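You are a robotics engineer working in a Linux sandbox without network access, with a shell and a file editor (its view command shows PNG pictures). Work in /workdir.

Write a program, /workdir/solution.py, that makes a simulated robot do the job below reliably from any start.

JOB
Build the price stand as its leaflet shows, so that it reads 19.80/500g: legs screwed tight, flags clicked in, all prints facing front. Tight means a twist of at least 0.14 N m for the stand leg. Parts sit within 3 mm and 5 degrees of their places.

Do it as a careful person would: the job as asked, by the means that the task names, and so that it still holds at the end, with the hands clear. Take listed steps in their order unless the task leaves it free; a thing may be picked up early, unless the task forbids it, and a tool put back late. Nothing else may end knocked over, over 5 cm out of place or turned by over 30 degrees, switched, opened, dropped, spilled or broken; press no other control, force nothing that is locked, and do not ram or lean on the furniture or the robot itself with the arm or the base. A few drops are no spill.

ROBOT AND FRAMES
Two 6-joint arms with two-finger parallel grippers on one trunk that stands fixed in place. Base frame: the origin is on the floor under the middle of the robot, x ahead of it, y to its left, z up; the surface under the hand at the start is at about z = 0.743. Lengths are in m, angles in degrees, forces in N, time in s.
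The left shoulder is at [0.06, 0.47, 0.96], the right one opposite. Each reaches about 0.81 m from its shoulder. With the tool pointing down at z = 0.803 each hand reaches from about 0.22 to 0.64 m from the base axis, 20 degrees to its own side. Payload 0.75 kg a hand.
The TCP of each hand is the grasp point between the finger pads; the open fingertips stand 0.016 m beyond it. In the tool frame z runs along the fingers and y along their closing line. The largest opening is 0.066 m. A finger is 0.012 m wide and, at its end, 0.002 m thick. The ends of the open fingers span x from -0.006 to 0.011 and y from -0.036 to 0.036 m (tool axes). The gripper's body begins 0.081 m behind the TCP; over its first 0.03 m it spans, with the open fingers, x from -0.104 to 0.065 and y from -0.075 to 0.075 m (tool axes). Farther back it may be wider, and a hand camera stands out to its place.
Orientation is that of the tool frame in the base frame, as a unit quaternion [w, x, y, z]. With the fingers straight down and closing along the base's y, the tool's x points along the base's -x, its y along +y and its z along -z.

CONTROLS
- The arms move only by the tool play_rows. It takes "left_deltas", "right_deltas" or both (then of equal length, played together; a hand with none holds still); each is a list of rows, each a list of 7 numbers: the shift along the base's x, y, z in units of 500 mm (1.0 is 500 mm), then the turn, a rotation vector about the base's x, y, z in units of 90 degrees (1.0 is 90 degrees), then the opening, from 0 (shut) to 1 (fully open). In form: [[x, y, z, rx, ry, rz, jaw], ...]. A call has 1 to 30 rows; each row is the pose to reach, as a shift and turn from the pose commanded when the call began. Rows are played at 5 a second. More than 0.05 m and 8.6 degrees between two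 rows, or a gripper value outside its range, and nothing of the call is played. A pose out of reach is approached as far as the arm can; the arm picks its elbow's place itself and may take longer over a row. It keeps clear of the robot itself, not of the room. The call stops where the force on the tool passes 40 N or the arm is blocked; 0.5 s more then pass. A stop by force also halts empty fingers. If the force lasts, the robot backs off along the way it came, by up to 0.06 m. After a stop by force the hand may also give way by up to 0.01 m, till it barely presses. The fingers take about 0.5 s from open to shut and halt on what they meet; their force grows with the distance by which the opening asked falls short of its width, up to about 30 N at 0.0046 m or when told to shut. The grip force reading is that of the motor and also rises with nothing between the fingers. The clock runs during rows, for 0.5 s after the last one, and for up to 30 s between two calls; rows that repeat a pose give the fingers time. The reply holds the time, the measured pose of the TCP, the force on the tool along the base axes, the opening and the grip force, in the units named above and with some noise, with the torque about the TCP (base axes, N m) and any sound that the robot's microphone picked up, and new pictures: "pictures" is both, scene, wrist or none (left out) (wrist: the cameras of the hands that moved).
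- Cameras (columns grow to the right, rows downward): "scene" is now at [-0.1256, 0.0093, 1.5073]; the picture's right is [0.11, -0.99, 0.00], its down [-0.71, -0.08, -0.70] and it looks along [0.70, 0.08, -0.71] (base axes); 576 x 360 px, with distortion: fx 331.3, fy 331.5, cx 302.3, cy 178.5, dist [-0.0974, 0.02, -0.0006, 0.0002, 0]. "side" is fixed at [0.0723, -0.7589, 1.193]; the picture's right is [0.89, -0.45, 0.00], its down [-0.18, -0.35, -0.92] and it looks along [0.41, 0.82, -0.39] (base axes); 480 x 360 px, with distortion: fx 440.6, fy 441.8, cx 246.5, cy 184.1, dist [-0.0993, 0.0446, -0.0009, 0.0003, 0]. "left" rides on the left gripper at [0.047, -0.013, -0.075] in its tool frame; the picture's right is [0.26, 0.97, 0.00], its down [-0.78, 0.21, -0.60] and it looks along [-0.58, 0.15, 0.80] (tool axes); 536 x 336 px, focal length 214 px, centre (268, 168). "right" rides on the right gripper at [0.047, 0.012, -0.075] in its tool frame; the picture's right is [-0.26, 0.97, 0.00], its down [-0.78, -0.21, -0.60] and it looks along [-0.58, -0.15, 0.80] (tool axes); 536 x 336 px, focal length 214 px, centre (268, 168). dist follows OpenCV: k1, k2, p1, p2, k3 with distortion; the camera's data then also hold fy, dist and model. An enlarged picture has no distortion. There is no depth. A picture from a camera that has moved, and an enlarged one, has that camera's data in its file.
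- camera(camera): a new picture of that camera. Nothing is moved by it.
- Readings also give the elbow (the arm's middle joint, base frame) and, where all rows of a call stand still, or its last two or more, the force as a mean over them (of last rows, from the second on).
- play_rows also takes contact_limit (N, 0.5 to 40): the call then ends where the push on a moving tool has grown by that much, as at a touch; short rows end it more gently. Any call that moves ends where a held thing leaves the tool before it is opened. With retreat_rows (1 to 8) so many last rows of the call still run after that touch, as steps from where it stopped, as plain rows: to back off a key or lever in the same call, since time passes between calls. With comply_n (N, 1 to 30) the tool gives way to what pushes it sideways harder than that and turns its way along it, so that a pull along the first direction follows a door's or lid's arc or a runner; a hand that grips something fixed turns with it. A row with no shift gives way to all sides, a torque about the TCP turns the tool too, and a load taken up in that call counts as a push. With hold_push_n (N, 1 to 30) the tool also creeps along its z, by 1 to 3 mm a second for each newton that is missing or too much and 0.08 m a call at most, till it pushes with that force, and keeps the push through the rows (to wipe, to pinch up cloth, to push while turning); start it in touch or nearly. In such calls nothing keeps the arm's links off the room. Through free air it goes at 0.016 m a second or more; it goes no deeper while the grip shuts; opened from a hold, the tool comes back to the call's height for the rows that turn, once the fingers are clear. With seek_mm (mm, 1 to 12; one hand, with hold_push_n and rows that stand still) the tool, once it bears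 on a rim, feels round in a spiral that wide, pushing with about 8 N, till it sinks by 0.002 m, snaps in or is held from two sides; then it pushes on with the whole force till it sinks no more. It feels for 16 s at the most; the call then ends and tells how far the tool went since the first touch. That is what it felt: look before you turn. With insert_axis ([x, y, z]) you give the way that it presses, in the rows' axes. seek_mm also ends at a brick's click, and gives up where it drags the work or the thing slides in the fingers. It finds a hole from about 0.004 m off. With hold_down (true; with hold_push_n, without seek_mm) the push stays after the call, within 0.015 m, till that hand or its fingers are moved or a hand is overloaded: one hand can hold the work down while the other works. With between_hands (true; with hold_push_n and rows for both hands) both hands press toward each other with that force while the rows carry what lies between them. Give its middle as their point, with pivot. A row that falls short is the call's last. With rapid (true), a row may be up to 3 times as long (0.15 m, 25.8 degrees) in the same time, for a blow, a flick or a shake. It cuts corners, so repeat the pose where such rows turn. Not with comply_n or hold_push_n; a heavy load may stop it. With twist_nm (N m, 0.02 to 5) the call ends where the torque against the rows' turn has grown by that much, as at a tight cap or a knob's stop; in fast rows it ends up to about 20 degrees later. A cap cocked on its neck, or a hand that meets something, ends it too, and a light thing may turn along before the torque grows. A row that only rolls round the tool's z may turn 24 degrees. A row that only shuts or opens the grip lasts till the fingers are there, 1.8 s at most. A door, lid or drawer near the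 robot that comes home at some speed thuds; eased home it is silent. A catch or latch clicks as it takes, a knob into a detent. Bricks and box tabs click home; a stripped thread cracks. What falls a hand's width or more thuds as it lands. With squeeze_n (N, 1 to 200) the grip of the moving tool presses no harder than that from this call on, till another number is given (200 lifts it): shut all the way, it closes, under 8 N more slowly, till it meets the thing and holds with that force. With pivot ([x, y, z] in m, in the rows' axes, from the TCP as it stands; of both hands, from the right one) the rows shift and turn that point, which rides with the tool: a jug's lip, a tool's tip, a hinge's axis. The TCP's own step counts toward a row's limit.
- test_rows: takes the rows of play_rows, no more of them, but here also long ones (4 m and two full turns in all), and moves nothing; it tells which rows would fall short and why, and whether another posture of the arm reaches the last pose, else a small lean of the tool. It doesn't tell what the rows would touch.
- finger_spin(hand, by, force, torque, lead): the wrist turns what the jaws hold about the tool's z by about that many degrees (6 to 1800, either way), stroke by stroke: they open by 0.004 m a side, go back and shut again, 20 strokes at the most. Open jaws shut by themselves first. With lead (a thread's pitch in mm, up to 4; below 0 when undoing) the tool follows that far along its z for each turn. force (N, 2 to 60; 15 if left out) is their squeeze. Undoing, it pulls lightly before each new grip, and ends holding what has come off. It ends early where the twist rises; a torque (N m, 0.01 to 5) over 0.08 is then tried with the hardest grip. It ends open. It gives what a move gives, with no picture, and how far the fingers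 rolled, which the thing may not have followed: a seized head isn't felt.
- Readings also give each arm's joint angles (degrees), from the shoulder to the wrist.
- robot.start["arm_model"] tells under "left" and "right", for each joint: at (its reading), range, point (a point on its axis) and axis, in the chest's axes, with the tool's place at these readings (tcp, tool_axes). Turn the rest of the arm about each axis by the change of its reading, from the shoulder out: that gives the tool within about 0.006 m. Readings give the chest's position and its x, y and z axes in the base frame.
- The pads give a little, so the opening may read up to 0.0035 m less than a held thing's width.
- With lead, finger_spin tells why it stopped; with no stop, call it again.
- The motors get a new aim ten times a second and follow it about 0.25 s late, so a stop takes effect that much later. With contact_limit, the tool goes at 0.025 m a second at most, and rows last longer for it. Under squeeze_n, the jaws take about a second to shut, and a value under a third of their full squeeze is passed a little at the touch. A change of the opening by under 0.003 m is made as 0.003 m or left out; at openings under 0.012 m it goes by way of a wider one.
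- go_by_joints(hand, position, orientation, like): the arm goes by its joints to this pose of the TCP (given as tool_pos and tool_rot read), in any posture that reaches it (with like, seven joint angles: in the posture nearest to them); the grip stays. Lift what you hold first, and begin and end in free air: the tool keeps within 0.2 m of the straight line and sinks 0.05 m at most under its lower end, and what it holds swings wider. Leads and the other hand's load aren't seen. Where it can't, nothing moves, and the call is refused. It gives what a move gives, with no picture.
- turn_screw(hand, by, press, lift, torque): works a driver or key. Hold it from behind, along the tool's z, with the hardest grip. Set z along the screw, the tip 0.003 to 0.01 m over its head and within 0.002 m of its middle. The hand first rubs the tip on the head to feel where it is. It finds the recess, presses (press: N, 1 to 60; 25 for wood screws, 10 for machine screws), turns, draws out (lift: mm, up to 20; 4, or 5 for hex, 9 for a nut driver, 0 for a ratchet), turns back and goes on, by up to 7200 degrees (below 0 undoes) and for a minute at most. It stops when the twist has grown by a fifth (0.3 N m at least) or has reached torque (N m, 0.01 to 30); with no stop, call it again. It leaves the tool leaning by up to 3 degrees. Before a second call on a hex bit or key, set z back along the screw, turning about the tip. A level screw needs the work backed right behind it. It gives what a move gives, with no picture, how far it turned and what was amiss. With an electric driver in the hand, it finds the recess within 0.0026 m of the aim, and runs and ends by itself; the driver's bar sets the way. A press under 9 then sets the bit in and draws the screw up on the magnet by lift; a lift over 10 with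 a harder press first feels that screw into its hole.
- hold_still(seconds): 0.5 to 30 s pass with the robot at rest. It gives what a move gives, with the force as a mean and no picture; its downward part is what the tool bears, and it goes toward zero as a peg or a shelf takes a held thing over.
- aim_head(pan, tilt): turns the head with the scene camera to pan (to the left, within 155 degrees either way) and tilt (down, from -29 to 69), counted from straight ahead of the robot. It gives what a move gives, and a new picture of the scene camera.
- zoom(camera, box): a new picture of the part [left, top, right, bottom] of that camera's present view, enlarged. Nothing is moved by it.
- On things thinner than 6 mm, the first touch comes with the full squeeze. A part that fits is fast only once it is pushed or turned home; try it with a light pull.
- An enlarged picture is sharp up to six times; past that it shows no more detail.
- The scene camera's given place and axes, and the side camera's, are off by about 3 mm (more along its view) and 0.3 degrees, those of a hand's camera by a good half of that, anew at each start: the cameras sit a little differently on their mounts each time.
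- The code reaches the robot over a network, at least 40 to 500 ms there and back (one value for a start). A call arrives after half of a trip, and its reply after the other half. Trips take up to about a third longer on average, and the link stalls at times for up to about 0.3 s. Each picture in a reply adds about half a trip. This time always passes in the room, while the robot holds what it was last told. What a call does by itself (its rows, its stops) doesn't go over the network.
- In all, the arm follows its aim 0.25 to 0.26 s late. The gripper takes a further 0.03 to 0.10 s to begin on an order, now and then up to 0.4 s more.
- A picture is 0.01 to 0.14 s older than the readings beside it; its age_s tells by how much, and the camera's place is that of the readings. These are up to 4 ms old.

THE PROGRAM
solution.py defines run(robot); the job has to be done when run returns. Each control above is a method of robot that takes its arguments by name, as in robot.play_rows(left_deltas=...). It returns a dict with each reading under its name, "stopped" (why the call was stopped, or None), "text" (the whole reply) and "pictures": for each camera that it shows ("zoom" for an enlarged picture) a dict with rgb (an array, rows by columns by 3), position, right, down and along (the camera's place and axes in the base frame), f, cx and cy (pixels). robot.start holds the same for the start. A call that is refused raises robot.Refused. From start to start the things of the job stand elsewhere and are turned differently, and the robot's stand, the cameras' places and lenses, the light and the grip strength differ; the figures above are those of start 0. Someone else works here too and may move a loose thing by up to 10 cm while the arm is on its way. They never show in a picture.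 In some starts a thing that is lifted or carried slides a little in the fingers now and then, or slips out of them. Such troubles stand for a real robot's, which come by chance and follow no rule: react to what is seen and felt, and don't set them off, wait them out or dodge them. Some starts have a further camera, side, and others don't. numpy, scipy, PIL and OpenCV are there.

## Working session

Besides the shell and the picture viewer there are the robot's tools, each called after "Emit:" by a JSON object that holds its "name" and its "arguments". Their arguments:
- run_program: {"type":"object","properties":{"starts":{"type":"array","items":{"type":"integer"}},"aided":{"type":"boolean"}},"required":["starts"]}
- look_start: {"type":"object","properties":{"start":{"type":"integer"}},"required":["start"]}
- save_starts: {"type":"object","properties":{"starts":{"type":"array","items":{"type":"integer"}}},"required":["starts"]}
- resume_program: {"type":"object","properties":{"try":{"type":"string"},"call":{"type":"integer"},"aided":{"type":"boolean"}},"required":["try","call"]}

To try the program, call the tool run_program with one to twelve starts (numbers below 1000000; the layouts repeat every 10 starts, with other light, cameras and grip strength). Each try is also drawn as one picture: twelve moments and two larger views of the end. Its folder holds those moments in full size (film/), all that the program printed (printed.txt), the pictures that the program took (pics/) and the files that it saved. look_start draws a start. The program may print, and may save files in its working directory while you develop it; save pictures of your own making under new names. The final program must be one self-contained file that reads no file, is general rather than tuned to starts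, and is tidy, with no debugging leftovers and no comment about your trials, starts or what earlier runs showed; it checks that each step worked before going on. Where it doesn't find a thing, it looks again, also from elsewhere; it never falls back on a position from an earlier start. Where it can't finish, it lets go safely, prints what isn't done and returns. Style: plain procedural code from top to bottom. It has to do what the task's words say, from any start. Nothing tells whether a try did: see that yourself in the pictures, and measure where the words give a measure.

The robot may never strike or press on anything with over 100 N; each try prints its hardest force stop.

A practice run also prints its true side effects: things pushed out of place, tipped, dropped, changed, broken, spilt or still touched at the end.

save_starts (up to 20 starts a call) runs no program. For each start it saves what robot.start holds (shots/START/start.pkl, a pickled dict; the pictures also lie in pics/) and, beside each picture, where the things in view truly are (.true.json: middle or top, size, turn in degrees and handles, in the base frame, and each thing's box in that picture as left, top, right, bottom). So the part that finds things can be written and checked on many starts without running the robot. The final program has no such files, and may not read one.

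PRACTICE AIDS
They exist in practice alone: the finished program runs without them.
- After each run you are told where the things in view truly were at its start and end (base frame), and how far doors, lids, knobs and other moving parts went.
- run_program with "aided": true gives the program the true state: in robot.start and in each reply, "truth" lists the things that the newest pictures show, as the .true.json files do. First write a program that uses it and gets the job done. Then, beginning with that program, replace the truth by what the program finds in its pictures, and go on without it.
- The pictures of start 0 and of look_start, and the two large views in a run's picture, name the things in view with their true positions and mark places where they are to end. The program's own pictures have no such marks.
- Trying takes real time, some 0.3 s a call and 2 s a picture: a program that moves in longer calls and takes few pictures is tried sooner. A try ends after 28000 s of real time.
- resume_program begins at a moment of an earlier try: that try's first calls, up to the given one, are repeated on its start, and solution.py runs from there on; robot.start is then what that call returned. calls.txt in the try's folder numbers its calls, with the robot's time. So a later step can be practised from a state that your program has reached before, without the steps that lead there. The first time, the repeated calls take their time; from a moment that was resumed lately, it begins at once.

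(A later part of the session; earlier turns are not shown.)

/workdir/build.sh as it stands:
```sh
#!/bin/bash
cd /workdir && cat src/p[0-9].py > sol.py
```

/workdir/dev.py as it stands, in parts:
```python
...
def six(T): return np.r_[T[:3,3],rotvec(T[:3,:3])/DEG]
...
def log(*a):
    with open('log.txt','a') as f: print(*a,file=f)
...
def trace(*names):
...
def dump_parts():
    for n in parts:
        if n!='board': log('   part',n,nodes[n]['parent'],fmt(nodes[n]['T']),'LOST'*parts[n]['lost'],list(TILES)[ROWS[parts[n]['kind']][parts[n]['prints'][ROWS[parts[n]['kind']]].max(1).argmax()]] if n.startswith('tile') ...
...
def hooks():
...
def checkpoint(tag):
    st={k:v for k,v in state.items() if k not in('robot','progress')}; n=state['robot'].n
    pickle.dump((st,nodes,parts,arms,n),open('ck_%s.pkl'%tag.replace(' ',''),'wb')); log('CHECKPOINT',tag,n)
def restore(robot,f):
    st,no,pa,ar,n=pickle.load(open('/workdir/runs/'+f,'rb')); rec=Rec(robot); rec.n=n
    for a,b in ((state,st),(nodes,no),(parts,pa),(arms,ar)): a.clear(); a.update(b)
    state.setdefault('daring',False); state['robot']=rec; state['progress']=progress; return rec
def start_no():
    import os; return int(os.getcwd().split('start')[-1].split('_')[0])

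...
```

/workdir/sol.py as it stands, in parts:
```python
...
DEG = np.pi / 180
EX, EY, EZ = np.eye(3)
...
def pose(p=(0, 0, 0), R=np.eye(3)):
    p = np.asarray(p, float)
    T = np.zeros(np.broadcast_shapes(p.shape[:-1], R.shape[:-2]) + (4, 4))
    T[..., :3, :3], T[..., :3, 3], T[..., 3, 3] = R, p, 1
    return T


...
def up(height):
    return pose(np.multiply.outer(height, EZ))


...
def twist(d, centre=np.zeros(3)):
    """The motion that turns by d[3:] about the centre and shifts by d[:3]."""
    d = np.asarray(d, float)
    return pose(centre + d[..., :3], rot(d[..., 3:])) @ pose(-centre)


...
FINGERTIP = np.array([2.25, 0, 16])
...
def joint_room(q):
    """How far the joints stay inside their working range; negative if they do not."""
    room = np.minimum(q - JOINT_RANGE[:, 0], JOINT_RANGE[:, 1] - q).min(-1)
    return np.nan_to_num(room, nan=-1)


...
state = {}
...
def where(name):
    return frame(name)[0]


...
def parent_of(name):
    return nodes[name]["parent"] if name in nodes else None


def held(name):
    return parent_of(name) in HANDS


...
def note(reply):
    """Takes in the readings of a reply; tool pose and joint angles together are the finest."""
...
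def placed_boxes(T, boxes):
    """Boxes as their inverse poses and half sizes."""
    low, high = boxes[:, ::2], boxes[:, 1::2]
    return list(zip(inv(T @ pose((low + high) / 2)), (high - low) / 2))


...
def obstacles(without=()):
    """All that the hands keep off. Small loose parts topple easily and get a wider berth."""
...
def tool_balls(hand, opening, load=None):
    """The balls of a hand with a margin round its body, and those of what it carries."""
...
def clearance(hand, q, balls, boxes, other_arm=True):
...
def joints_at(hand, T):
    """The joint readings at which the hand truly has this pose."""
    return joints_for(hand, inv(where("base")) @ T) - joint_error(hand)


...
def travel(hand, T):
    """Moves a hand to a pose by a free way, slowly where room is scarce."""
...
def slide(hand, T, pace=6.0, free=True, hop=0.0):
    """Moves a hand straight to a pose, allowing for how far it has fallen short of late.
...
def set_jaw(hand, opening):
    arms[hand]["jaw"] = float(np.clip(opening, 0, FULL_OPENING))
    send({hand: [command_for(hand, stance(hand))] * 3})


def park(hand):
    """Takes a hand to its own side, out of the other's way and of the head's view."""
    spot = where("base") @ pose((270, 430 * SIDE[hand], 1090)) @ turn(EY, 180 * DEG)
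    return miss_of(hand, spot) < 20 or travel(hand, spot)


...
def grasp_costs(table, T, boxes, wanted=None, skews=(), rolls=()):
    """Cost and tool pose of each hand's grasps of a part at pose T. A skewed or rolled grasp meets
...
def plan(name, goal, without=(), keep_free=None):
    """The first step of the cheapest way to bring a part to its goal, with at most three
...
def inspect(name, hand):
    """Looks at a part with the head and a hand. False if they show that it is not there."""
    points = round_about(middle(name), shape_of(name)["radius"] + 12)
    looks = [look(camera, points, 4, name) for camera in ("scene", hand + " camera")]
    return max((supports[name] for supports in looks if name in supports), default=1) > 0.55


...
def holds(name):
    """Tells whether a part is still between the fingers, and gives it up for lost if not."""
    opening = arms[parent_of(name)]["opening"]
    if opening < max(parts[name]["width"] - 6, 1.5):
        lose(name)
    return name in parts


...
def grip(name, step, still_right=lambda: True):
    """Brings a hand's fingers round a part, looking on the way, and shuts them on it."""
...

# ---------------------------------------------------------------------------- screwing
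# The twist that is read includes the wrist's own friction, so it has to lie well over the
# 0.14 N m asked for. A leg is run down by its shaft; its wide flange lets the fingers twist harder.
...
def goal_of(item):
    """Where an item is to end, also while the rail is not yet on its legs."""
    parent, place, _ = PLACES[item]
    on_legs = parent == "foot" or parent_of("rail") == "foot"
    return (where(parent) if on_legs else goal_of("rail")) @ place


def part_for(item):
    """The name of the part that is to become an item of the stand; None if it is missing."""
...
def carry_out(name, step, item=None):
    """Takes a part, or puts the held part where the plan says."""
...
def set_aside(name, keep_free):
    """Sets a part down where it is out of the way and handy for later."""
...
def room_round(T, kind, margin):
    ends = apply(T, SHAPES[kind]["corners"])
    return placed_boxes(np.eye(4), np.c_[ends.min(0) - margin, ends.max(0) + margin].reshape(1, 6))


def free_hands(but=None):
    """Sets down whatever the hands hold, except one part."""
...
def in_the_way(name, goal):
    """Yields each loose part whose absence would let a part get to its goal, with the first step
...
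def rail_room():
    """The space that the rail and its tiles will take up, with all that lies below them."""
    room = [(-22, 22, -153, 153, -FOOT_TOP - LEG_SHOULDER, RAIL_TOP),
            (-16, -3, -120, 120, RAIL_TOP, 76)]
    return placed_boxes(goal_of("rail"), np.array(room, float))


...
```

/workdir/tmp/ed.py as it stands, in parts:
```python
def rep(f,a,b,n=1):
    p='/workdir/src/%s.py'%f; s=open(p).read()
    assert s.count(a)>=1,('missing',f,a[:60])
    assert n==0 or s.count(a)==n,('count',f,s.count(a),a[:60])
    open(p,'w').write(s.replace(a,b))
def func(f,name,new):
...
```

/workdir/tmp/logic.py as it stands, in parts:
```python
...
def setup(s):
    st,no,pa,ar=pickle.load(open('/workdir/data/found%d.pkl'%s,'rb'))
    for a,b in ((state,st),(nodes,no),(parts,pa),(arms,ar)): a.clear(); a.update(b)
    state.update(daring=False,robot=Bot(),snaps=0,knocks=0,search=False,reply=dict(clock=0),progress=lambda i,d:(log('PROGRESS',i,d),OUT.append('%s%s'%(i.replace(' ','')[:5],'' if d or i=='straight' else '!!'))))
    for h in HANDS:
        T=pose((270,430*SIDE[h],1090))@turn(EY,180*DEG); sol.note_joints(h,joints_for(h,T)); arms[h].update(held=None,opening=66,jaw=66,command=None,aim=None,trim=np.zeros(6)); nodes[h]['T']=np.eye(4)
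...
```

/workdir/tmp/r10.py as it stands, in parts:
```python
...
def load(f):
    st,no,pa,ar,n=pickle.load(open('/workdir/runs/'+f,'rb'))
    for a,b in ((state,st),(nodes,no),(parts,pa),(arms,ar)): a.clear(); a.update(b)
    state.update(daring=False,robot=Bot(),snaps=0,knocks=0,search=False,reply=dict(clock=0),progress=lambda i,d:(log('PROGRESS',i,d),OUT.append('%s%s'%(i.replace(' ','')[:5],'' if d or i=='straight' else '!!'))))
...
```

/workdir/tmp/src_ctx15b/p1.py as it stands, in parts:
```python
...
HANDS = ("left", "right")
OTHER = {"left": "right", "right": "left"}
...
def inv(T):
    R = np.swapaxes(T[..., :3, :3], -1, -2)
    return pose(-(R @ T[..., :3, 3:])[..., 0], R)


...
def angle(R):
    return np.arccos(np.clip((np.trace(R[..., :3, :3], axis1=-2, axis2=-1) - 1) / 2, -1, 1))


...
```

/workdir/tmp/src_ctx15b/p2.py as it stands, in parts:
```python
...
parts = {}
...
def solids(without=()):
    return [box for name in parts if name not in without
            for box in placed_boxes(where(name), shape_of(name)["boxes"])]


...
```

```bash
cd /workdir; grep -n "def restore" -A14 dev.py; grep -n "def checkpoint" -A10 dev.py; cat > tmp/c1.py <<'E'
from logic import *
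import sys
for seed in sys.argv[1:]:
    setup(33)
    d=pickle.load(open('/workdir/tmp/w/l%s/ck_end.pkl'%seed,'rb'))
    st,no,pa,ar=d[:4]
    rb=state['robot']
    for a,b in ((nodes,no),(parts,pa),(arms,ar)): a.clear(); a.update(b)
    state['daring']=True
    T=where('card'); boxes=obstacles(['card'])
    print(seed,six(where('base')))
    for spot in ((0,80,111),(0,80,80),(0,88,122),(0,88,100),(0,88,60),(0,60,122)):
      for skew in (0,3,5,7,10):
        res=[]
        for a in range(0,101,10):
            z=np.array([0,-np.sin(a*DEG),-np.cos(a*DEG)]); best=(-99,-99)
            for y in (EX,-EX):
              for s in (1,-1):
                R=np.c_[np.cross(y,z),y,z]; P=T@pose(spot+2*z-R@FINGERTIP,R)@twist(np.array([0,0,0,s*skew*DEG,0,0]),FINGERTIP-4*EZ)
                q=joints_at('left',np.stack([P,P@up(-45),up(35)@P]))
                r=joint_room(q).min()/DEG
                if r>-2:
                    c=clearance('left',q,tool_balls('left',14),boxes,False).min(); best=max(best,(c,r))
            res.append('%d:%.0f/%.0f'%(a,*best) if best[0]>-99 else '')
        print(spot,skew,' '.join(res))
E
./py tmp/c1.py 125
```

```text
140:def restore(robot,f):
141-    st,no,pa,ar,n=pickle.load(open('/workdir/runs/'+f,'rb')); rec=Rec(robot); rec.n=n
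142-    for a,b in ((state,st),(nodes,no),(parts,pa),(arms,ar)): a.clear(); a.update(b)
143-    state.setdefault('daring',False); state['robot']=rec; state['progress']=progress; return rec
144-def start_no():
145-    import os; return int(os.getcwd().split('start')[-1].split('_')[0])
146-
147-def load_look(run,n):
148-    """state before look n of a run, and its view"""
149-    cov,no,pa,ar,v,last=pickle.load(open('/workdir/runs/%s/ov/%04d.pkl'%(run,n),'rb'))
150-    st=pickle.load(open('/workdir/runs/%s/ck_ready.pkl'%run,'rb'))[0]
151-    for a,b in ((state,st),(nodes,no),(parts,pa),(arms,ar)): a.clear(); a.update(b)
152-    state['cov']=cov.astype(float); state.setdefault('daring',False); return picture_of(run,n,v),last
153-def picture_of(run,n,v):
154-    best=None
137:def checkpoint(tag):
138-    st={k:v for k,v in state.items() if k not in('robot','progress')}; n=state['robot'].n
139-    pickle.dump((st,nodes,parts,arms,n),open('ck_%s.pkl'%tag.replace(' ',''),'wb')); log('CHECKPOINT',tag,n)
140-def restore(robot,f):
141-    st,no,pa,ar,n=pickle.load(open('/workdir/runs/'+f,'rb')); rec=Rec(robot); rec.n=n
142-    for a,b in ((state,st),(nodes,no),(parts,pa),(arms,ar)): a.clear(); a.update(b)
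143-    state.setdefault('daring',False); state['robot']=rec; state['progress']=progress; return rec
144-def start_no():
145-    import os; return int(os.getcwd().split('start')[-1].split('_')[0])
146-
147-def load_look(run,n):
125 [-455.73  108.53 -752.13   -0.      0.     -0.22]
(0, 80, 111) 0           
(0, 80, 111) 3           
(0, 80, 111) 5           
(0, 80, 111) 7           
(0, 80, 111) 10       60:30/1 70:26/1 80:9/-2  
(0, 80, 80) 0           
(0, 80, 80) 3           
(0, 80, 80) 5           
(0, 80, 80) 7           
(0, 80, 80) 10           
(0, 88, 122) 0           
(0, 88, 122) 3           
(0, 88, 122) 5        70:30/-2   
(0, 88, 122) 7       60:30/0 70:30/0 80:18/-2  
(0, 88, 122) 10      50:30/1 60:30/4 70:30/3 80:18/1  
(0, 88, 100) 0           
(0, 88, 100) 3           
(0, 88, 100) 5           
(0, 88, 100) 7       60:28/-2 70:12/-2   
(0, 88, 100) 10      50:30/-1 60:28/2 70:12/1   
(0, 88, 60) 0           
(0, 88, 60) 3           
(0, 88, 60) 5           
(0, 88, 60) 7           
(0, 88, 60) 10           
(0, 60, 122) 0           
(0, 60, 122) 3           
(0, 60, 122) 5           
(0, 60, 122) 7           
(0, 60, 122) 10           
```

```bash
cd /workdir; grep -n "grip tile30 5" tmp/w/l122/log.txt | head -8 | cut -c1-200; grep -n "PROGRESS\|clear_way\|set_aside" tmp/w/l122/log.txt | cut -c1-150; cat > tmp/c2.py <<'E'
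from logic import *
setup(33)
st,no,pa,ar=pickle.load(open('/workdir/tmp/w/l122/ck_end.pkl','rb'))[:4]
for a,b in ((nodes,no),(parts,pa),(arms,ar)): a.clear(); a.update(b)
name='tile30 5'; parts[name]['failed grasps']=[]
for daring in (False,True):
    state['daring']=daring
    step=plan(name,goal_of('one'))
    if not step: print('none'); continue
    hand=step['hand']
    way=joints_at(hand,step['tool']@up(-np.array([0,4,8,12,16,22,30,45.]))); balls=tool_balls(hand,19)
    print(step['cost'],six(step['tool']),joint_room(way)/DEG,clearance(hand,way,balls,obstacles([name]),False))
    for o in parts:
        if o!=name: 
            c=clearance(hand,way,balls,solids([o]),False)
            if c.min()<10: print(o,c)
E
./py tmp/c2.py; grep -n "failed grasps" src/*.py; grep -n "def put_part" -A22 src/p2.py
```

```text
148:## 61 t=218 grip tile30 5 {hand=right tool=[ 190.2 -114.9   50.4 -167.7   21.6  -29.2] width=10.00 cost=16.67 target=[  60. -130.   28.   -0.   -0. -150.] final=False} <function carry_out.<locals>
154:## 63 t=230 grip tile30 5 {hand=right tool=[ 190.2 -114.9   50.4 -167.7   21.6  -29.2] width=10.00 cost=20.67 target=[  60. -130.   28.   -0.   -0. -150.] final=False} <function carry_out.<locals>
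160:## 65 t=234 grip tile30 5 {hand=right tool=[ 190.2 -114.9   50.4 -167.7   21.6  -29.2] width=10.00 cost=24.67 target=[  60. -130.   28.   -0.   -0. -150.] final=False} <function carry_out.<locals>
166:## 67 t=238 grip tile30 5 {hand=right tool=[ 190.2 -114.9   50.4 -167.7   21.6  -29.2] width=10.00 cost=28.67 target=[  60. -130.   28.   -0.   -0. -150.] final=False} <function carry_out.<locals>
172:## 69 t=242 grip tile30 5 {hand=right tool=[ 190.2 -114.9   50.4 -167.7   21.6  -29.2] width=10.00 cost=32.67 target=[  60. -130.   28.   -0.   -0. -150.] final=False} <function carry_out.<locals>
178:## 71 t=246 grip tile30 5 {hand=right tool=[ 190.2 -114.9   50.4 -167.7   21.6  -29.2] width=10.00 cost=36.67 target=[  60. -130.   28.   -0.   -0. -150.] final=False} <function carry_out.<locals>
184:## 73 t=250 grip tile30 5 {hand=right tool=[ 190.2 -114.9   50.4 -167.7   21.6  -29.2] width=10.00 cost=40.67 target=[  60. -130.   28.   -0.   -0. -150.] final=False} <function carry_out.<locals>
190:## 75 t=254 grip tile30 5 {hand=right tool=[ 190.2 -114.9   50.4 -167.7   21.6  -29.2] width=10.00 cost=44.67 target=[  60. -130.   28.   -0.   -0. -150.] final=False} <function carry_out.<locals>
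31:PROGRESS left leg True
62:PROGRESS right leg True
82:PROGRESS rail True
102:PROGRESS yuan True
106:## 61 t=218 clear_way tile30 5 one
145:## 61 clear_way -> False cpu 9
321:PROGRESS one False
none
16.673098225796238 [ 190.25 -114.89   50.35 -167.67   21.56  -29.21] [ 5.69  6.49  7.26  8.02  8.77  9.86 11.27 13.8 ] [-0.52  0.05  1.44  2.53  1.12  0.23 -1.91  1.37]
board [-0.52  0.05  1.44  2.53  1.12  0.23 -1.91  1.37]
card [ 3.12  3.27  2.99  4.    4.54  7.57 14.12 28.33]
star [-0.52  0.05  1.44  2.53  1.12  0.23 -1.91  1.37]
round [-0.52  0.05  1.44  2.53  1.12  0.23 -1.91  1.37]
rail [-0.52  0.05  1.44  2.53  1.12  0.23 -1.91  1.37]
foot [-0.52  0.05  1.44  2.53  1.12  0.23 -1.91  1.37]
tile16 [-0.52  0.05  1.44  2.53  1.12  0.23 -1.91  1.37]
tile44 [-0.52  0.05  1.44  2.53  1.12  0.23 -1.91  1.37]
tile30 0 [-0.52  0.05  1.44  2.53  1.12  0.23 -1.91  1.37]
tile30 1 [-0.52  0.05  1.44  2.53  1.12  0.23 -1.91  1.37]
tile30 2 [-0.52  0.05  1.44  2.53  1.12  0.23 -1.91  1.37]
tile30 3 [-0.52  0.05  1.44  2.53  1.12  0.23 -1.91  1.37]
tile30 4 [-0.52  0.05  1.44  2.53  1.12  0.23 -1.91  1.37]
tile30 6 [-0.52  0.05  1.44  2.53  1.12  0.23 -1.91  1.37]
tile30 7 [-0.52  0.05  1.44  2.53  1.12  0.23 -1.91  1.37]
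leg 0 [-0.52  0.05  1.44  2.53  1.12  0.23 -1.91  1.37]
leg 1 [-0.52  0.05  1.44  2.53  1.12  0.23 -1.91  1.37]
src/p4.py:170:    for hand, tool in parts[name]["failed grasps"]:
src/p5.py:286:    parts[name].update({"prints": np.zeros((len(TILES), 4)), "failed grasps": [],
src/p6.py:197:    parts[name]["failed grasps"].append((hand, step["tool"]))
src/p6.py:251:    parts[name]["failed grasps"] = []
86:def put_part(name, kind, T, spread, parent="board", axes=None):
87-    add_node(name, parent, inv(where(parent)) @ T)
88-    parts.setdefault(name, {}).update(kind=kind, lost=False, seated=False)
89-    loosen(name, spread, axes)
90-
91-
92-def drop_part(name):
93-    for child in [n for n in nodes if parent_of(n) == name]:
94-        hang(child, "board")
95-    drop_node(name)
96-    parts.pop(name, None)
97-
98-
99-def known(name):
100-    """Tells whether a part has been found, and neither it nor what it sits on is lost."""
101-    if name == "board" or name in HANDS:
102-        return True
103-    return name in parts and not parts[name]["lost"] and known(parent_of(name))
104-
105-
106-def parent_of(name):
107-    return nodes[name]["parent"] if name in nodes else None
108-
```

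```bash
cd /workdir; cp -r src tmp/src_ctx16a; cat tmp/ed.py; grep -n "PALM_BALLS\|^def hand_balls" -A0 src/p1.py; sed -n '/^PALM/,/^def arm_balls/p' src/p1.py | head -60; sed -n '/^def robot_balls/,/^def /p' src/p2.py; sed -n '/^def placed_boxes/,/^def /p' src/p*.py
```

```text
def rep(f,a,b,n=1):
    p='/workdir/src/%s.py'%f; s=open(p).read()
    assert s.count(a)>=1,('missing',f,a[:60])
    assert n==0 or s.count(a)==n,('count',f,s.count(a),a[:60])
    open(p,'w').write(s.replace(a,b))
def func(f,name,new):
    import re
    p='/workdir/src/%s.py'%f; s=open(p).read()
    m=re.search(r'^def %s\(.*?(?=^\S|\Z)'%name,s[:],re.S|re.M) 
    i=s.index('def %s('%name); j=i+1
    m=re.search(r'\n\n\n(?=\S)',s[i:]); j=i+m.start() if m else len(s.rstrip('\n'))
    if not new.strip(): open(p,'w').write(s[:i]+s[j+3:]); return
    open(p,'w').write(s[:i]+new.strip('\n')+s[j:])
344:PALM_BALLS = np.array([(x, y, -85.5, 15) for x in (-8, 5) for y in np.linspace(-63, 63, 8)]
--
350:def hand_balls(hand, opening):
--
353:    return np.vstack([finger, finger * (1, -1, 1, 1), PALM_BALLS, camera])
PALM_BALLS = np.array([(x, y, -85.5, 15) for x in (-8, 5) for y in np.linspace(-63, 63, 8)]
                      + [(x, y, z, 15) for x, z in ((-97, -111), (-78, -119)) for y in (-11, 11)]
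                      + [(-28, 0, -92, 16), (-15, 0, -115, 32), (-53, 0, -125, 20),
                         (0, 0, -150, 37), (0, 0, -195, 42)], float)


def hand_balls(hand, opening):
    finger = FINGER_BALLS + (0, opening / 2, 0, 0)
    camera = [(52, -12 * SIDE[hand], -81, 19), (30, -6 * SIDE[hand], -86, 12)]
    return np.vstack([finger, finger * (1, -1, 1, 1), PALM_BALLS, camera])


def arm_balls(frames, balls):
def robot_balls(hands=HANDS):
    both = [arm_balls(true_links(h, arms[h]["q"]), hand_balls(h, arms[h]["opening"]))
            for h in hands]
    return np.vstack([middles for middles, _ in both]), np.hstack([radii for _, radii in both])


def hidden(points, eye, boxes, balls=None, grow=0.0):
def placed_boxes(T, boxes):
    """Boxes as their inverse poses and half sizes."""
    low, high = boxes[:, ::2], boxes[:, 1::2]
    return list(zip(inv(T @ pose((low + high) / 2)), (high - low) / 2))


def solids(without=()):
```

```bash
cd /workdir; cat > tmp/e1.py <<'E'
from ed import *
rep('p4','''    for hand, tool in parts[name]["failed grasps"]:
        h = HANDS.index(hand)
        taking[h] += 4 * (angle(inv(tool) @ tools[h]) < 25 * DEG) * (not held(name))
''','''    for count, (hand, tool) in enumerate([] if held(name) else parts[name]["failed grasps"]):
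        h = HANDS.index(hand)
        taking[h, angle(inv(tool) @ tools[h]) < 25 * DEG] += 4 if count < 4 else np.inf
''')
rep('p6','''# ---------------------------------------------------------------------------- screwing
''','''def hand_over(name):
    """Passes the card to the other hand, high over the board. That hand takes it, if it can, by a
    grasp that also serves to put it back."""
    giver, table, came_from = parent_of(name), GRASPS[name], parts[name]["came from"]
    taker, meeting = OTHER[giver], where("base") @ pose((450, 0, 960))
    h, home = HANDS.index(taker), where(came_from[0]) @ came_from[1]
    costs = np.minimum(grasp_costs(table, home, obstacles([name]))[0][h], 30)
    if not (park(taker) and travel(giver, meeting @ inv(nodes[name]["T"])) and holds(name)):
        return False
    inspect(name, giver)
    boxes = obstacles([name]) + placed_boxes(where(giver), ROOM_OF_HAND)
    taking, tools, squares = (each[h] for each in grasp_costs(table, where(name), boxes))
    for k in np.argsort(costs + taking)[:3]:
        step = dict(hand=taker, tool=tools[k], square=squares[k], width=table["width"][k])
        if np.isfinite(taking[k]) and held(name) and grip(name, step):
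            parts[name].update({"came from": came_from, "failed grasps": []})
            arms[giver]["held"] = None
            set_jaw(giver, 26)
            slide(giver, where(giver) @ up(-BACK_OFF), 8)
            return holds(name)
    return False


# ---------------------------------------------------------------------------- screwing
''')
rep('p1','''

def hand_balls(hand, opening):''','''ROOM_OF_HAND = np.array([(-45, 45, -45, 45, -60, 35), (-135, 90, -95, 95, -300, -50)], float)


def hand_balls(hand, opening):''')
func('p7','clear_way','''
def move_from_behind(other, name, hand):
    """The card and the flags cannot be set down, so one is held up while a hand moves a part out
    from behind it. A card that only this same hand can reach is passed across and back."""
    keep_free = room_round(where(other), other, 20)
    arms[hand]["held"] = name
    lift = plan(other, where(other))
    arms[hand]["held"] = None
    passed = other == "card" and not lift
    if passed:
        lift = plan(other, where(other))
    if not lift or not carry_out(other, lift) or (passed and not hand_over(other)):
        return False
    moved = park(OTHER[hand]) and set_aside(name, keep_free)
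    if passed and held(other) and not held(name):
        hand_over(other)
    return moved


def clear_way(name, item):
    """Moves a loose part that keeps the hands from an item or from its place."""
    goal = goal_of(item)
    for other, step in in_the_way(name, goal):
        if other in HOLDER_DEPTH:
            moved = move_from_behind(other, name, step["hand"])
        else:
            keep_free = [box for T in (where(name), step["target"], goal)
                         for box in room_round(T, parts[name]["kind"], 35)]
            moved = set_aside(other, keep_free + rail_room() * (not state["daring"]))
        if moved or state["search"] or any(map(held, parts)):
            return moved
    return False
''')
E
(cd tmp; python3 e1.py); sed -n 344,356p src/p1.py; (./py tmp/lay.py 125 108 > tmp/l1.txt 2>&1 &  sleep 2; ./py tmp/lay.py 133 122 > tmp/l2.txt 2>&1; wait); cat tmp/l1.txt tmp/l2.txt
```

```text
PALM_BALLS = np.array([(x, y, -85.5, 15) for x in (-8, 5) for y in np.linspace(-63, 63, 8)]
                      + [(x, y, z, 15) for x, z in ((-97, -111), (-78, -119)) for y in (-11, 11)]
                      + [(-28, 0, -92, 16), (-15, 0, -115, 32), (-53, 0, -125, 20),
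                         (0, 0, -150, 37), (0, 0, -195, 42)], float)
ROOM_OF_HAND = np.array([(-45, 45, -45, 45, -60, 35), (-135, 90, -95, 95, -300, -50)], float)


def hand_balls(hand, opening):
    finger = FINGER_BALLS + (0, opening / 2, 0, 0)
    camera = [(52, -12 * SIDE[hand], -81, 19), (30, -6 * SIDE[hand], -86, 12)]
    return np.vstack([finger, finger * (1, -1, 1, 1), PALM_BALLS, camera])


125 ok grips 21  B(455,-110) yua(-193,163) one(177,-204) nin(189,-27) eig(26,145) zer(-33,149) 46s
108 ok grips 25  B(455,90) rL(-99,-137) yua(-145,-181) one(203,-204L) nin(-24,-157) eig(204,39L) zer(-196,-130) 87s
133 ok grips 23  B(455,-110) lL(-111,159) yua(-186,140) one(-202,-196) nin(201,-36) eig(-55,146) zer(-37,-150) 47s
122 ok grips 22  B(455,-60) lL(-98,158) yua(137,-147) one(197,-114) nin(-191,-159) eig(-131,-4) zer(178,161) 75s
```

```bash
cd /workdir; cat tmp/x11.py; cat tmp/full.py; grep CHECKPOINT runs/056_start275/log.txt runs/056_start279/log.txt; grep -n "grip card\|grip tile\|hand_over" tmp/w/l125/log.txt | cut -c1-170 | head -12
```

```text
import sys; sys.path.insert(0,'/workdir')
from dev import *
import traceback
def run(robot):
    hooks(); rec=restore(robot,'054_start267/ck_leftleg.pkl'); sol.note(robot.start)
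    try:
        for item in ('left leg','right leg'): print(item,sol.fit_leg(item))
        sol.clear_rail_room(); print('rail',sol.fit('rail'))
        for h in HANDS: sol.park(h)
    except Exception: log(traceback.format_exc()); print(traceback.format_exc()[-600:]); checkpoint('crash')
    dump_parts()
import sys; sys.path.insert(0,'/workdir')
from dev import *
import traceback
def run(robot):
    hooks(); rec=Rec(robot); orig=sol.begin
    def begin(r): orig(r); state['progress']=progress
    sol.begin=begin
    ready=sol.get_ready
    def get_ready(r):
        ok=ready(r); progress('ready',ok); return ok
    sol.get_ready=get_ready
    try: sol.run(rec)
    except Exception: log(traceback.format_exc()); print(traceback.format_exc()[-600:]); checkpoint('crash')
    dump_parts()
runs/056_start275/log.txt:CHECKPOINT ready 39
runs/056_start275/log.txt:CHECKPOINT left leg 231
runs/056_start275/log.txt:CHECKPOINT right leg 336
runs/056_start275/log.txt:CHECKPOINT rail 401
runs/056_start275/log.txt:CHECKPOINT yuan 431
runs/056_start275/log.txt:CHECKPOINT one 507
runs/056_start275/log.txt:CHECKPOINT nine 610
runs/056_start275/log.txt:CHECKPOINT point 650
runs/056_start275/log.txt:CHECKPOINT eight 684
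runs/056_start275/log.txt:CHECKPOINT zero 725
runs/056_start275/log.txt:CHECKPOINT weight 807
runs/056_start275/log.txt:CHECKPOINT card 844
runs/056_start275/log.txt:CHECKPOINT star 887
runs/056_start275/log.txt:CHECKPOINT round 927
runs/056_start275/log.txt:CHECKPOINT click 982
runs/056_start275/log.txt:CHECKPOINT straight 997
runs/056_start279/log.txt:CHECKPOINT ready 39
runs/056_start279/log.txt:CHECKPOINT left leg 151
runs/056_start279/log.txt:CHECKPOINT right leg 365
runs/056_start279/log.txt:CHECKPOINT rail 403
runs/056_start279/log.txt:CHECKPOINT yuan 446
runs/056_start279/log.txt:CHECKPOINT one 479
runs/056_start279/log.txt:CHECKPOINT nine 516
runs/056_start279/log.txt:CHECKPOINT point 584
runs/056_start279/log.txt:CHECKPOINT eight 621
runs/056_start279/log.txt:CHECKPOINT zero 654
runs/056_start279/log.txt:CHECKPOINT weight 692
runs/056_start279/log.txt:CHECKPOINT card 731
runs/056_start279/log.txt:CHECKPOINT star 775
runs/056_start279/log.txt:CHECKPOINT round 814
runs/056_start279/log.txt:CHECKPOINT click 859
runs/056_start279/log.txt:CHECKPOINT straight 891
65:## 40 t=151 grip tile30 6 {hand=left tool=[ -37.9  148.5   59.4 -179.2   -1.4  -15.7] width=10.00 cost=7.07 target=[-135.  130.   28.   -0.   -0. -120.] final=False} <
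105:## 61 t=218 grip tile30 7 {hand=left tool=[-192.3  158.1   48.4 -113.3 -129.6   -9.9] width=10.00 cost=0.18 target=[-33.4 101.9 109.8   0.    0.   -0. ] final=True} <
126:## 72 t=254 grip tile30 5 {hand=right tool=[ 176.  -205.7   52.   133.5  114.9    5. ] width=10.00 cost=1.22 target=[-33.5  67.9 109.8   0.    0.   -0. ] final=True} 
156:### 83 t=292 grip card {hand=right tool=[ 140.3  -10.8  121.3 -104.1 -104.   -37.7] width=5 cost=2.48 target=[139.9  -0.1   1.    0.    0.2   0. ] final=True} <functi
163:### 88 t=311 grip card {hand=left tool=[  -5.2  193.7  300.3  116.1 -116.7   20.5] width=5}
173:#### 93 t=329 grip tile30 3 {hand=right tool=[182.3 -26.3  48.4   4.6 139.9  -1.7] width=30.00 cost=6.59 target=[  60. -140.   28.    0.    0.   90.] final=False} <fu
190:### 104 t=367 grip card {hand=right tool=[  -5.8   96.   328.2 -104.4 -103.9  -37.9] width=5}
211:## 115 t=400 grip tile30 3 {hand=right tool=[  62.2 -140.    60.     0.   180.    -0. ] width=10.00 cost=0.00 target=[-33.5  33.9 109.8   0.    0.   -0. ] final=True}
231:## 125 t=431 grip tile16 {hand=right tool=[ 116.3 -227.3   61.1 -127.4 -127.1    0.1] width=10.00 cost=0.00 target=[-33.5   6.9 109.8   0.    0.   -0. ] final=True} <
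251:## 135 t=459 grip tile30 4 {hand=left tool=[  29.7  155.1   55.3   81.2 -119.1   29.6] width=10.00 cost=2.50 target=[-33.5 -20.1 109.8   0.    0.   -0. ] final=True} 
272:## 146 t=493 grip tile30 6 {hand=right tool=[-135.2  130.1   60.2   44.1  164.5   -3.9] width=10.00 cost=0.19 target=[-33.5 -54.1 109.8   0.    0.   -0. ] final=True}
293:## 157 t=531 grip tile44 {hand=left tool=[  0.  225.4  61.2 121.9 122.2 -10.7] width=10.00 cost=5.23 target=[-135.  130.   28.    0.    0.   60.] final=False} <functi
```

```bash
cd /workdir; cat > tmp/x12.py <<'E'
import sys; sys.path.insert(0,'/workdir')
from dev import *
import traceback
def run(robot):
    s=start_no(); hooks(); trace('hand_over','move_from_behind'); rec=restore(robot,'056_start%d/ck_ready.pkl'%s); sol.note(robot.start)
    hand='right' if s==275 else 'left'
    try:
        for item in (('zero','nine') if s==275 else ('one','eight')):
            print(item,sol.move_from_behind('card',part_for(item),hand),parent_of('card'))
            sol.free_hands(); print(parent_of('card'),six(where('card')))
        for h in HANDS: sol.park(h)
    except Exception: log(traceback.format_exc()); print(traceback.format_exc()[-600:]); checkpoint('crash')
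    dump_parts()
E
./build.sh; cp tmp/x12.py solution.py; grep -n "def hooks" -A8 dev.py
```

```text
128:def hooks():
129-    hook_screw()
130-    hook_views(); hook_moves(); trace('way_out','survey','lose','adopt','plan','grip','put','let_go','wind','put_back','guard_rail','straighten_card','card_lean','click_flags','set_aside','clear_way','fit')
131-    orig=sol.travel
132-    def travel(*a,**k):
133-        r=orig(*a,**k)
134-        if not r: log('  TRAVEL FAILED',*map(fmt,a))
135-        return r
136-    sol.travel=travel; hook_progress(progress)
```

Emit:
{"name": "resume_program", "arguments": {"try": "056_start275", "call": 39}}

```text
start 275: the program ran to its end; ended at 424 s after 203 calls; force stops 0; side effects: price card on the floor; picture: runs/058_start275/film.png
truly, at the start (base frame, m): tile rail middle [0.535, -0.11, 0.768], turned -90.0 degrees; yuan tile middle [0.504, -0.387, 0.771], turned -22.0 degrees; number one tile middle [0.578, 0.021, 0.779], turned 71.0 degrees; number nine tile middle [0.4, -0.419, 0.76], turned 14.0 degrees; point tile middle [0.571, -0.335, 0.78], turned -90.0 degrees; number eight tile middle [0.434, 0.053, 0.779], turned -72.0 degrees; number zero tile middle [0.431, -0.256, 0.779], turned 119.0 degrees; weight tile middle [0.455, 0.115, 0.78], turned -90.0 degrees; red name card middle [0.595, -0.11, 0.814], turned -90.0 degrees; stand leg middle [0.353, 0.032, 0.762], turned 161.0 degrees; stand leg middle [0.355, -0.265, 0.782], turned -90.0 degrees; orange star flag middle [0.33, -0.05, 0.832], turned -90.0 degrees; green round flag middle [0.33, -0.17, 0.831], turned -90.0 degrees; number three tile middle [0.397, 0.115, 0.78], turned -90.0 degrees; number five tile middle [0.339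, -0.335, 0.78], turned -90.0 degrees; clear divider middle [0.39, -0.46, 0.79], turned 0.0 degrees
truly, at the end (base frame, m): tile rail middle [0.535, -0.11, 0.768], turned -90.0 degrees; yuan tile middle [0.504, -0.387, 0.771], turned -22.0 degrees; number one tile middle [0.578, 0.021, 0.779], turned 71.0 degrees; number nine tile middle [0.371, -0.401, 0.748], turned -134.0 degrees; point tile middle [0.571, -0.335, 0.78], turned -90.0 degrees; number eight tile middle [0.434, 0.053, 0.779], turned -72.0 degrees; number zero tile middle [0.426, -0.259, 0.779], turned 120.0 degrees; weight tile middle [0.455, 0.115, 0.78], turned -90.0 degrees; red name card middle [-0.241, 0.888, 0.002], turned 116.0 degrees; stand leg middle [0.353, 0.032, 0.762], turned 160.0 degrees; stand leg middle [0.355, -0.265, 0.782], turned -90.0 degrees; orange star flag middle [0.33, -0.05, 0.832], turned -90.0 degrees; green round flag middle [0.33, -0.17, 0.831], turned -90.0 degrees; clear divider middle [0.39, -0.46, 0.79], turned 0.0 degrees; number five tile middle [0.339, -0.335, 0.78], turned -90.0 degrees; clear divider middle [0.39, -0.498, 0.79], turned 0.0 degrees
zero True right
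board [140.12  -0.03   0.88   0.02   3.99   0.  ]
nine False left
board [-114.82  540.16   80.47   38.59  -39.53  -83.16]
```

```bash
cd /workdir; grep -v "^  look\|plan" runs/058_start275/log.txt | cut -c1-210 | head -150
```

```text
# 39 t=72 move_from_behind card tile30 2 right
## 39 t=72 grip card {hand=right tool=[ 139.9  -10.7  121.3 -104.1 -104.2  -38. ] width=5 cost=2.62 target=[140.1   0.1   1.    0.   -0.1   0. ] final=True} <function carry_out.<locals>.<lambda> at 0x7f7e96e5ed
  move 40 right 13 miss [ 0.2  0.3 -0.4] open 13.9  trim [0. 0. 0.] 
  move 45 right 5 miss [1.3 0.3 2.6] open 13.9  trim [ 0.  -0.3  0.3] 
  move 48 right 3 miss [0.3 0.7 0.4] open 13.9  trim [-0.7 -0.4 -1.2] 
## 51 grip -> True cpu 3
## 51 t=88 way_out card
## 51 way_out -> [0. 0. 0.] cpu 0
  move 52 right 6 miss [-0.8 -0.1  0.2] open 3.7 [137.7  -0.6  34.7  -0.1   0.1   0.1] inhand [-68.8  -0.   98.1 104.1 104.1  37.9] trim [-0.7 -0.4 -1.2] 
## 54 t=91 hand_over card
  move 55 right 7 miss [-2.3  1.2 -0.6] open 3.7 [-17.3 112.4 208.6  -0.2   0.1   0.2] inhand [-69.4   2.1  97.7 104.2 103.5  37. ] trim [0. 0. 0.] 
### 57 t=96 grip card {hand=left tool=[ -17.7  199.6  299.8  116.4 -115.9   20.5] width=5}
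  move 58 left 15 miss [-0.3  1.6  3.2] open 13.9  trim [0. 0. 0.] 
  move 63 left 6 miss [-0.5  1.7  1.3] open 13.9  trim [ 0.1 -1.1 -2. ] 
  move 66 left 3 miss [-0.5 -0.8  0.2] open 13.9  trim [ 0.5 -1.3 -1.6] 
  move 69 left 1 miss [ 0.3 -0.1  1.6] open 13.9  trim [ 0.5 -0.1 -0.9] 
### 72 grip -> True cpu 3
  move 74 right 6 miss [-0.8 -0.7  1.9] open 25.8  trim [ 1.5  0.3 -0.2] 
## 74 hand_over -> True cpu 4
  move 75 left 18 miss [ 0.6 -0.1  0.2] open 3.7 [-246.8  541.4  221.9   15.7  -15.3  -88.7] inhand [  49.8    0.   117.2 -116.4  116.4  -20.5] trim [0. 0. 0.] 
## 75 t=137 set_aside tile30 2 [[[-140.    -0.   -63.5    0.     0.     0. ] [ 22.63 115.02  82.54]]]
### 75 t=137 grip tile30 2 {hand=right tool=[ -25.1 -144.2   59.9  155.8  -90.1    0.7] width=10.00 cost=5.00 target=[ -30. -150.   28.    0.    0.    0.] final=False} <function carry_out.<locals>.<lambda> at 0
  move 77 right 31 miss [ 1.   0.  -0.5] open 18.7  trim [0. 0. 0.] 
  move 82 right 5 miss [-0.9  0.5  0.7] open 18.7  trim [-0.7 -0.   0.4] 
  move 85 right 3 miss [-0.2  0.2  0.1] open 18.7  trim [-0.1 -0.4 -0.3] 
### 88 grip -> True cpu 2
### 88 t=158 way_out tile30 2
### 88 way_out -> [0. 0. 0.] cpu 0
  move 89 right 6 miss [-0.7  0.3 -0.3] open 8.9 [ -24.1 -146.3   62.1   -0.     0.1 -150.6] inhand [   1.7   -0.    31.6 -127.3 -127.3    0. ] trim [-0.1 -0.4 -0.3] 
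### 91 t=160 put tile30 2 board [ -30. -150.   28.   -0.   -0. -150.] 0
  move 92 right 1 miss [-1.1 -0.4 -0.5] open 8.9 [ -31.3 -150.5   47.5   -0.1   -0.1 -150.2] inhand [   1.6    0.3   31.4 -126.9 -127.6    0.3] trim [0. 0. 0.] 
  move 97 right 4 miss [0.2 0.6 0.1] open 8.9 [ -29.2 -149.2   31.3    0.    -0.1 -149.8] inhand [  1.5   0.2  31.6 126.9 127.6  -0.1] trim [0.6 0.2 0.1] 
  move 100 right 2 miss [0.1 0.3 2. ] open 8.9 [ -29.6 -149.9   28.     0.3    0.1 -149.9] inhand [  1.5   0.2  31.7 126.9 127.6   0. ] trim [-0.2 -0.3 -0.1] 
#### 102 t=172 let_go tile30 2 board [ -30. -150.   28.   -0.   -0. -150.] False
  move 105 right 6 miss [ 0.5 -0.6 -0.8] open 18.7  trim [-0.2 -0.3 -0.1] 
#### 107 let_go -> None cpu 0
### 107 put -> True cpu 2
## 107 set_aside -> True cpu 7
## 107 t=178 hand_over card
  move 108 right 18 miss [-0.1 -1.4  1.3] open 18.7  trim [0. 0. 0.] 
  move 109 left 14 miss [-1.1 -0.1  0.8] open 3.7 [-16.5 111.5 209.3  -0.1  -0.1   0.2] inhand [  49.8    0.   117.2 -116.4  116.4  -20.5] trim [0. 0. 0.] 
### 111 t=188 grip card {hand=right tool=[ -16.7  101.   329.1 -103.8 -104.5  -39. ] width=5}
  move 112 right 15 miss [-0.   0.7 -0.1] open 13.8  trim [0. 0. 0.] 
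  move 118 right 5 miss [-0.1  0.3 -3.9] open 13.8  trim [ 0.  -0.3  0. ] 
  move 121 right 3 miss [ 0.  -1.4  0.6] open 13.8  trim [ 0.1 -0.2  2.4] 
  move 124 right 1 miss [-0.7 -0.8  1.3] open 13.8  trim [0.  0.7 0.7] 
### 127 grip -> True cpu 2
  move 129 left 6 miss [-1.1  0.5  2.9] open 25.8  trim [ 0.7 -0.6 -1.6] 
## 129 hand_over -> True cpu 3
# 129 move_from_behind -> True cpu 30
# 129 t=212 set_aside card [[[-192.5   -0.    45.5    0.     0.     0. ] [407.5 900.   34.5]] [[-510.   -0. -430.    0.    0.    0.] [ 90. 900. 470.]] [[-427.5 -312.5 -145.     0.     0.     0. ] [172.5 587.5 1
## 129 t=212 put card board [140.   0.   1.   0.   0.   0.] 17.00
  move 130 left 14 miss [-0.2  0.2 -0.6] open 25.8  trim [0. 0. 0.] 
  move 131 right 10 miss [ 0.5 -0.9  3.2] open 3.7 [140.7  -1.   41.2  -0.1  -0.1  -0.1] inhand [-70.2  -0.  100.3 104.1 104.1  37.9] trim [0. 0. 0.] 
  move 135 right 4 miss [-0.4  1.1 -1.5] open 3.7 [138.5   1.9  17.6   0.1   0.3   0.2] inhand [-70.1   1.4  99.9 104.3 103.8  37.1] trim [-0.2  0.5 -1.9] 
  move 138 right 5 miss [ 0.6 -1.2 -2.5] open 3.7 [141.   -1.7  18.6  -0.   -0.1  -0.2] inhand [-70.1   1.4  99.9 104.3 103.8  37.2] trim [ 0.2 -0.4  0.2] 
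  move 141 right 5 miss [0.2 0.6 4.3] open 3.7 [140.2   1.4  26.9   0.1  -0.2   0.3] inhand [-70.1   1.3  99.9 104.3 103.8  37.2] trim [-0.3  0.5  1.7] 
  move 144 right 5 miss [ 0.7 -1.  -0.1] open 3.7 [140.4  -1.    9.    0.1   0.1   0. ] inhand [-70.1   1.3 100.  104.3 103.9  37.1] trim [-0.2 -0.1 -1.9] 
  move 145 right 5 miss [ 1.3 -1.5  4.3] open 3.7 [141.1  -1.2   0.5   0.2  -0.   -0.1] inhand [-70.1   1.3 100.  104.3 103.9  37.1] trim [-0.2 -0.1 -1.9] 
### 147 t=238 let_go card board [140.   0.   1.   0.   0.   0.] True
  move 150 right 6 miss [ 0.6 -0.6 -3.8] open 25.8  trim [-0.2 -0.1 -1.9] 
### 152 let_go -> None cpu 1
## 152 put -> True cpu 4
# 152 set_aside -> True cpu 4
# 152 t=244 move_from_behind card tile30 5 right
## 152 t=244 grip card {hand=right tool=[148.3 -12.2 118.9 -98.  -94.8 -41.6] width=5 cost=5.00 target=[140.1  -0.    0.9   0.    4.    0. ] final=True} <function carry_out.<locals>.<lambda> at 0x7f7eaf47fc40>
  move 153 right 2 miss [ 1.3 -1.2  0.4] open 13.8  trim [0. 0. 0.] 
  move 158 right 5 miss [0.  0.5 1.3] open 13.8  trim [-0.6  0.5 -0.1] 
  move 161 right 3 miss [0.  0.8 5. ] open 13.8  trim [-0.1 -0.2 -0.8] 
  move 164 right 1 miss [0.2 1.  2.1] open 13.8  trim [ 0.2 -0.5 -3.4] 
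## 167 grip -> True cpu 3
## 167 t=260 way_out card
## 167 way_out -> [0. 0. 0.] cpu 0
  move 168 right 6 miss [-0.8  0.3 -3.9] open 3.7 [138.   -0.8  28.7  -0.3   4.9  -0.2] inhand [-82.2   0.   84.1  97.5  97.5  45.5] trim [ 0.2 -0.5 -3.4] 
## 170 t=263 hand_over card
  move 171 right 8 miss [-1.2  3.  -6.2] open 3.7 [-16.8 114.1 202.3  -0.4   0.2   0.4] inhand [-83.    1.7  83.5  97.8  96.8  45. ] trim [0. 0. 0.] 
### 173 t=269 grip card {hand=left tool=[ -16.8  175.8  321.9  104.1 -103.3   37.7] width=5}
  move 174 left 15 miss [-0.1 -1.5  0.4] open 13.8  trim [0. 0. 0.] 
  move 178 left 5 miss [-0.8  0.  -0.5] open 13.8  trim [ 0.1  0.8 -0.2] 
  move 181 left 3 miss [ 0.2  0.7 -1.5] open 13.8  trim [0.6 0.3 0.2] 
  move 184 left 1 miss [ 0.3  0.3 -0.4] open 13.8  trim [ 0.2 -0.4  0.9] 
### 187 grip -> True cpu 2
  move 189 right 6 miss [ 1.6 -1.5 -2.2] open 25.8  trim [ 0.8 -1.2  2.7] 
## 189 hand_over -> True cpu 3
  move 190 left 21 miss [ 1.3 -1.3  1.1] open 3.7 [-165.9  540.7  207.7   31.3  -30.8  -85.6] inhand [ -30.9   -0.   131.3 -104.1  104.1  -37.9] trim [0. 0. 0.] 
## 190 t=318 set_aside tile30 5 [[[-144.5    0.   -63.2    0.     0.     0. ] [ 26.84 115.02  82.56]]]
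### 190 t=318 grip tile30 5 {hand=right tool=[ -59.4 -287.7   16.1   91.9  122.6  -33.2] width=30.00 cost=18.49 target=[  30.  -160.     5.    69.3  -69.3   69.3] final=False} <function carry_out.<locals>.<lamb
  move 191 right 14 miss [2.  1.4 1.6] open 38.9  trim [0. 0. 0.] 
  move 195 right 5 miss [-0.9  0.5 -0.7] open 38.9  trim [-1.5 -0.7 -0.8] 
  move 198 right 3 miss [-1.4 -0.7  0.5] open 38.9  trim [-0.2 -0.4 -0.1] 
  move 201 right 1 miss [-0.4 -0.4  0.4] open 38.9  trim [ 0.5  0.5 -0.4] 
### 204 grip -> True cpu 2
### 204 t=339 way_out tile30 5
### 204 way_out -> [0. 0. 0.] cpu 0
  move 205 right 6 miss [ 0.6  1.3 -0.1] open 29.0 [ -52.3 -307.5   42.6  -74.5  -90.3  -42.5] inhand [-14.1   0.   19.   -0.  100.   -0. ] trim [ 0.5  0.5 -0.4] 
### 207 t=341 put tile30 5 board [  30.  -160.     5.    69.3  -69.3   69.3] 0
   TEXT 208 stopped in row 15 (right hand): the held thing left the tool; the commanded pose is now the measured one
  move 208 right 28 miss [-45.3 -50.6  27.6] open 0.0 [  -2.6 -224.3   47.7    8.6  -74.8   23.5] inhand [-15.1  -0.4  19.9  -1.3  99.3   1.2] trim [0. 0. 0.] STOPPED
  TRAVEL FAILED right [  30.  -178.2   42.2 -124.   120.7    9.9]
#### 208 t=350 lose tile30 5
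### 208 put -> False cpu 0
## 208 set_aside -> False cpu 10
## 208 t=350 hand_over card
  move 210 right 9 miss [-1.7 -1.7 -0.2] open 0.0  trim [0. 0. 0.] 
  move 212 left 15 miss [-1.3  1.3  0.4] open 3.7 [-17.2 112.  209.1  -0.1   0.2   0.3] inhand [ -30.9   -0.   131.3 -104.1  104.1  -37.9] trim [0. 0. 0.] 
### 214 t=360 grip card {hand=right tool=[-17.3  96.9 319.4 -95.1 -95.7 -48.1] width=5}
  move 215 right 16 miss [-1.1  0.3 -0.7] open 13.9  trim [0. 0. 0.] 
### 217 grip -> False cpu 0
### 217 t=366 grip card {hand=right tool=[-17.3  99.6 323.  -95.6  95.   47.5] width=5}
  move 219 right 28 miss [-0.7 -0.5  1.1] open 13.9  trim [0. 0. 0.] 
### 222 grip -> False cpu 1
### 222 t=375 grip card {hand=right tool=[-17.3  97.9 321.1 -88.7  88.1  54.2] width=5}
  move 223 right 2 miss [ 2.3 -1.   1.3] open 13.9  trim [0. 0. 0.] 
### 226 grip -> False cpu 0
## 226 hand_over -> False cpu 2
# 226 move_from_behind -> False cpu 40
# 226 t=378 set_aside card [[[-192.5   -0.    45.5    0.     0.     0. ] [407.5 900.   34.5]] [[-510.   -0. -430.    0.    0.    0.] [ 90. 900. 470.]] [[-427.5 -312.5 -145.     0.     0.     0. ] [172.5 587.5 1
# 226 set_aside -> False cpu 0
# 226 t=378 put_back card
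## 226 t=378 survey
  move 227 left 19 miss [-0.9  0.3 -0.5] open 3.7 [-160.8  539.3  203.4   33.4  -34.3  -85.1] inhand [ -38.2   -1.6  134.1 -102.1  101.4  -39.8] trim [0. 0. 0.] 
  move 228 right 16 miss [ 1.1 -0.4 -0.3] open 13.9  trim [0. 0. 0.] 
### 234 t=402 adopt {kind=tile30 rest=lying mark=1.84}
## 234 survey -> None cpu 14
## 234 t=402 put card board [140.3  -0.1   0.8   0.    3.9   0. ] 16.99
  TRAVEL FAILED left [148.7  64.1 161.3 102.2 -98.8  35.9]
## 234 put -> False cpu 0
## 234 t=402 put card board [140.3  -0.1   0.8   0.    3.9   0. ] 16.99
  TRAVEL FAILED left [148.7  64.1 161.3 102.2 -98.8  35.9]
## 234 put -> False cpu 0
## 234 t=402 put card board [140.3  -0.1   0.8   0.    3.9   0. ] 16.99
  TRAVEL FAILED left [148.7  64.1 161.3 102.2 -98.8  35.9]
## 234 put -> False cpu 0
  move 236 left 38 miss [26.2 -0.5 19.9] open 3.9 [-118.6  539.8   80.4   38.6  -39.5  -83.2] inhand [ -38.2   -1.6  134.1 -102.1  101.4  -39.8] trim [ 0.6 -0.2  0.3] 
## 236 t=416 let_go card board [-118.6  539.8   80.4   38.6  -39.5  -83.2] False
   TEXT 239 heard: thud, thud
  move 239 left 6 miss [ 1.1 -0.7  0.7] open 26.0  trim [ 0.6 -0.2  0.3] 
### 241 t=421 lose card
## 241 let_go -> None cpu 1
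# 241 put_back -> None cpu 15
  move 242 left 3 miss [-1.3 -0.1 -2.6] open 26.0  trim [0. 0. 0.] 
   part card board [-114.8  540.2   80.5   38.6  -39.5  -83.2] LOST 
   part star board [-124.9   60.    16.4    0.    -0.1    0.1]  
   part round board [-124.8  -60.2   16.2   -0.1   -0.1    0.3]  
   part rail board [80.4  0.2 -0.4  0.  -0.5  0. ]  
   part foot board [-24.8   0.2   0.    0.    0.   -0. ]  
   part tile30 0 board [-57.8 225.3  29.    0.2  -0.5   0.4]  three
   part tile44 board [  0.1 225.1  29.    0.5  -0.1   1. ]  weight
   part tile16 board [ 116.1 -225.2   29.     0.1    0.4    0.2]  point
   part tile30 1 board [116.3 225.2  29.2   0.4  -0.5   1.1]  seven
```

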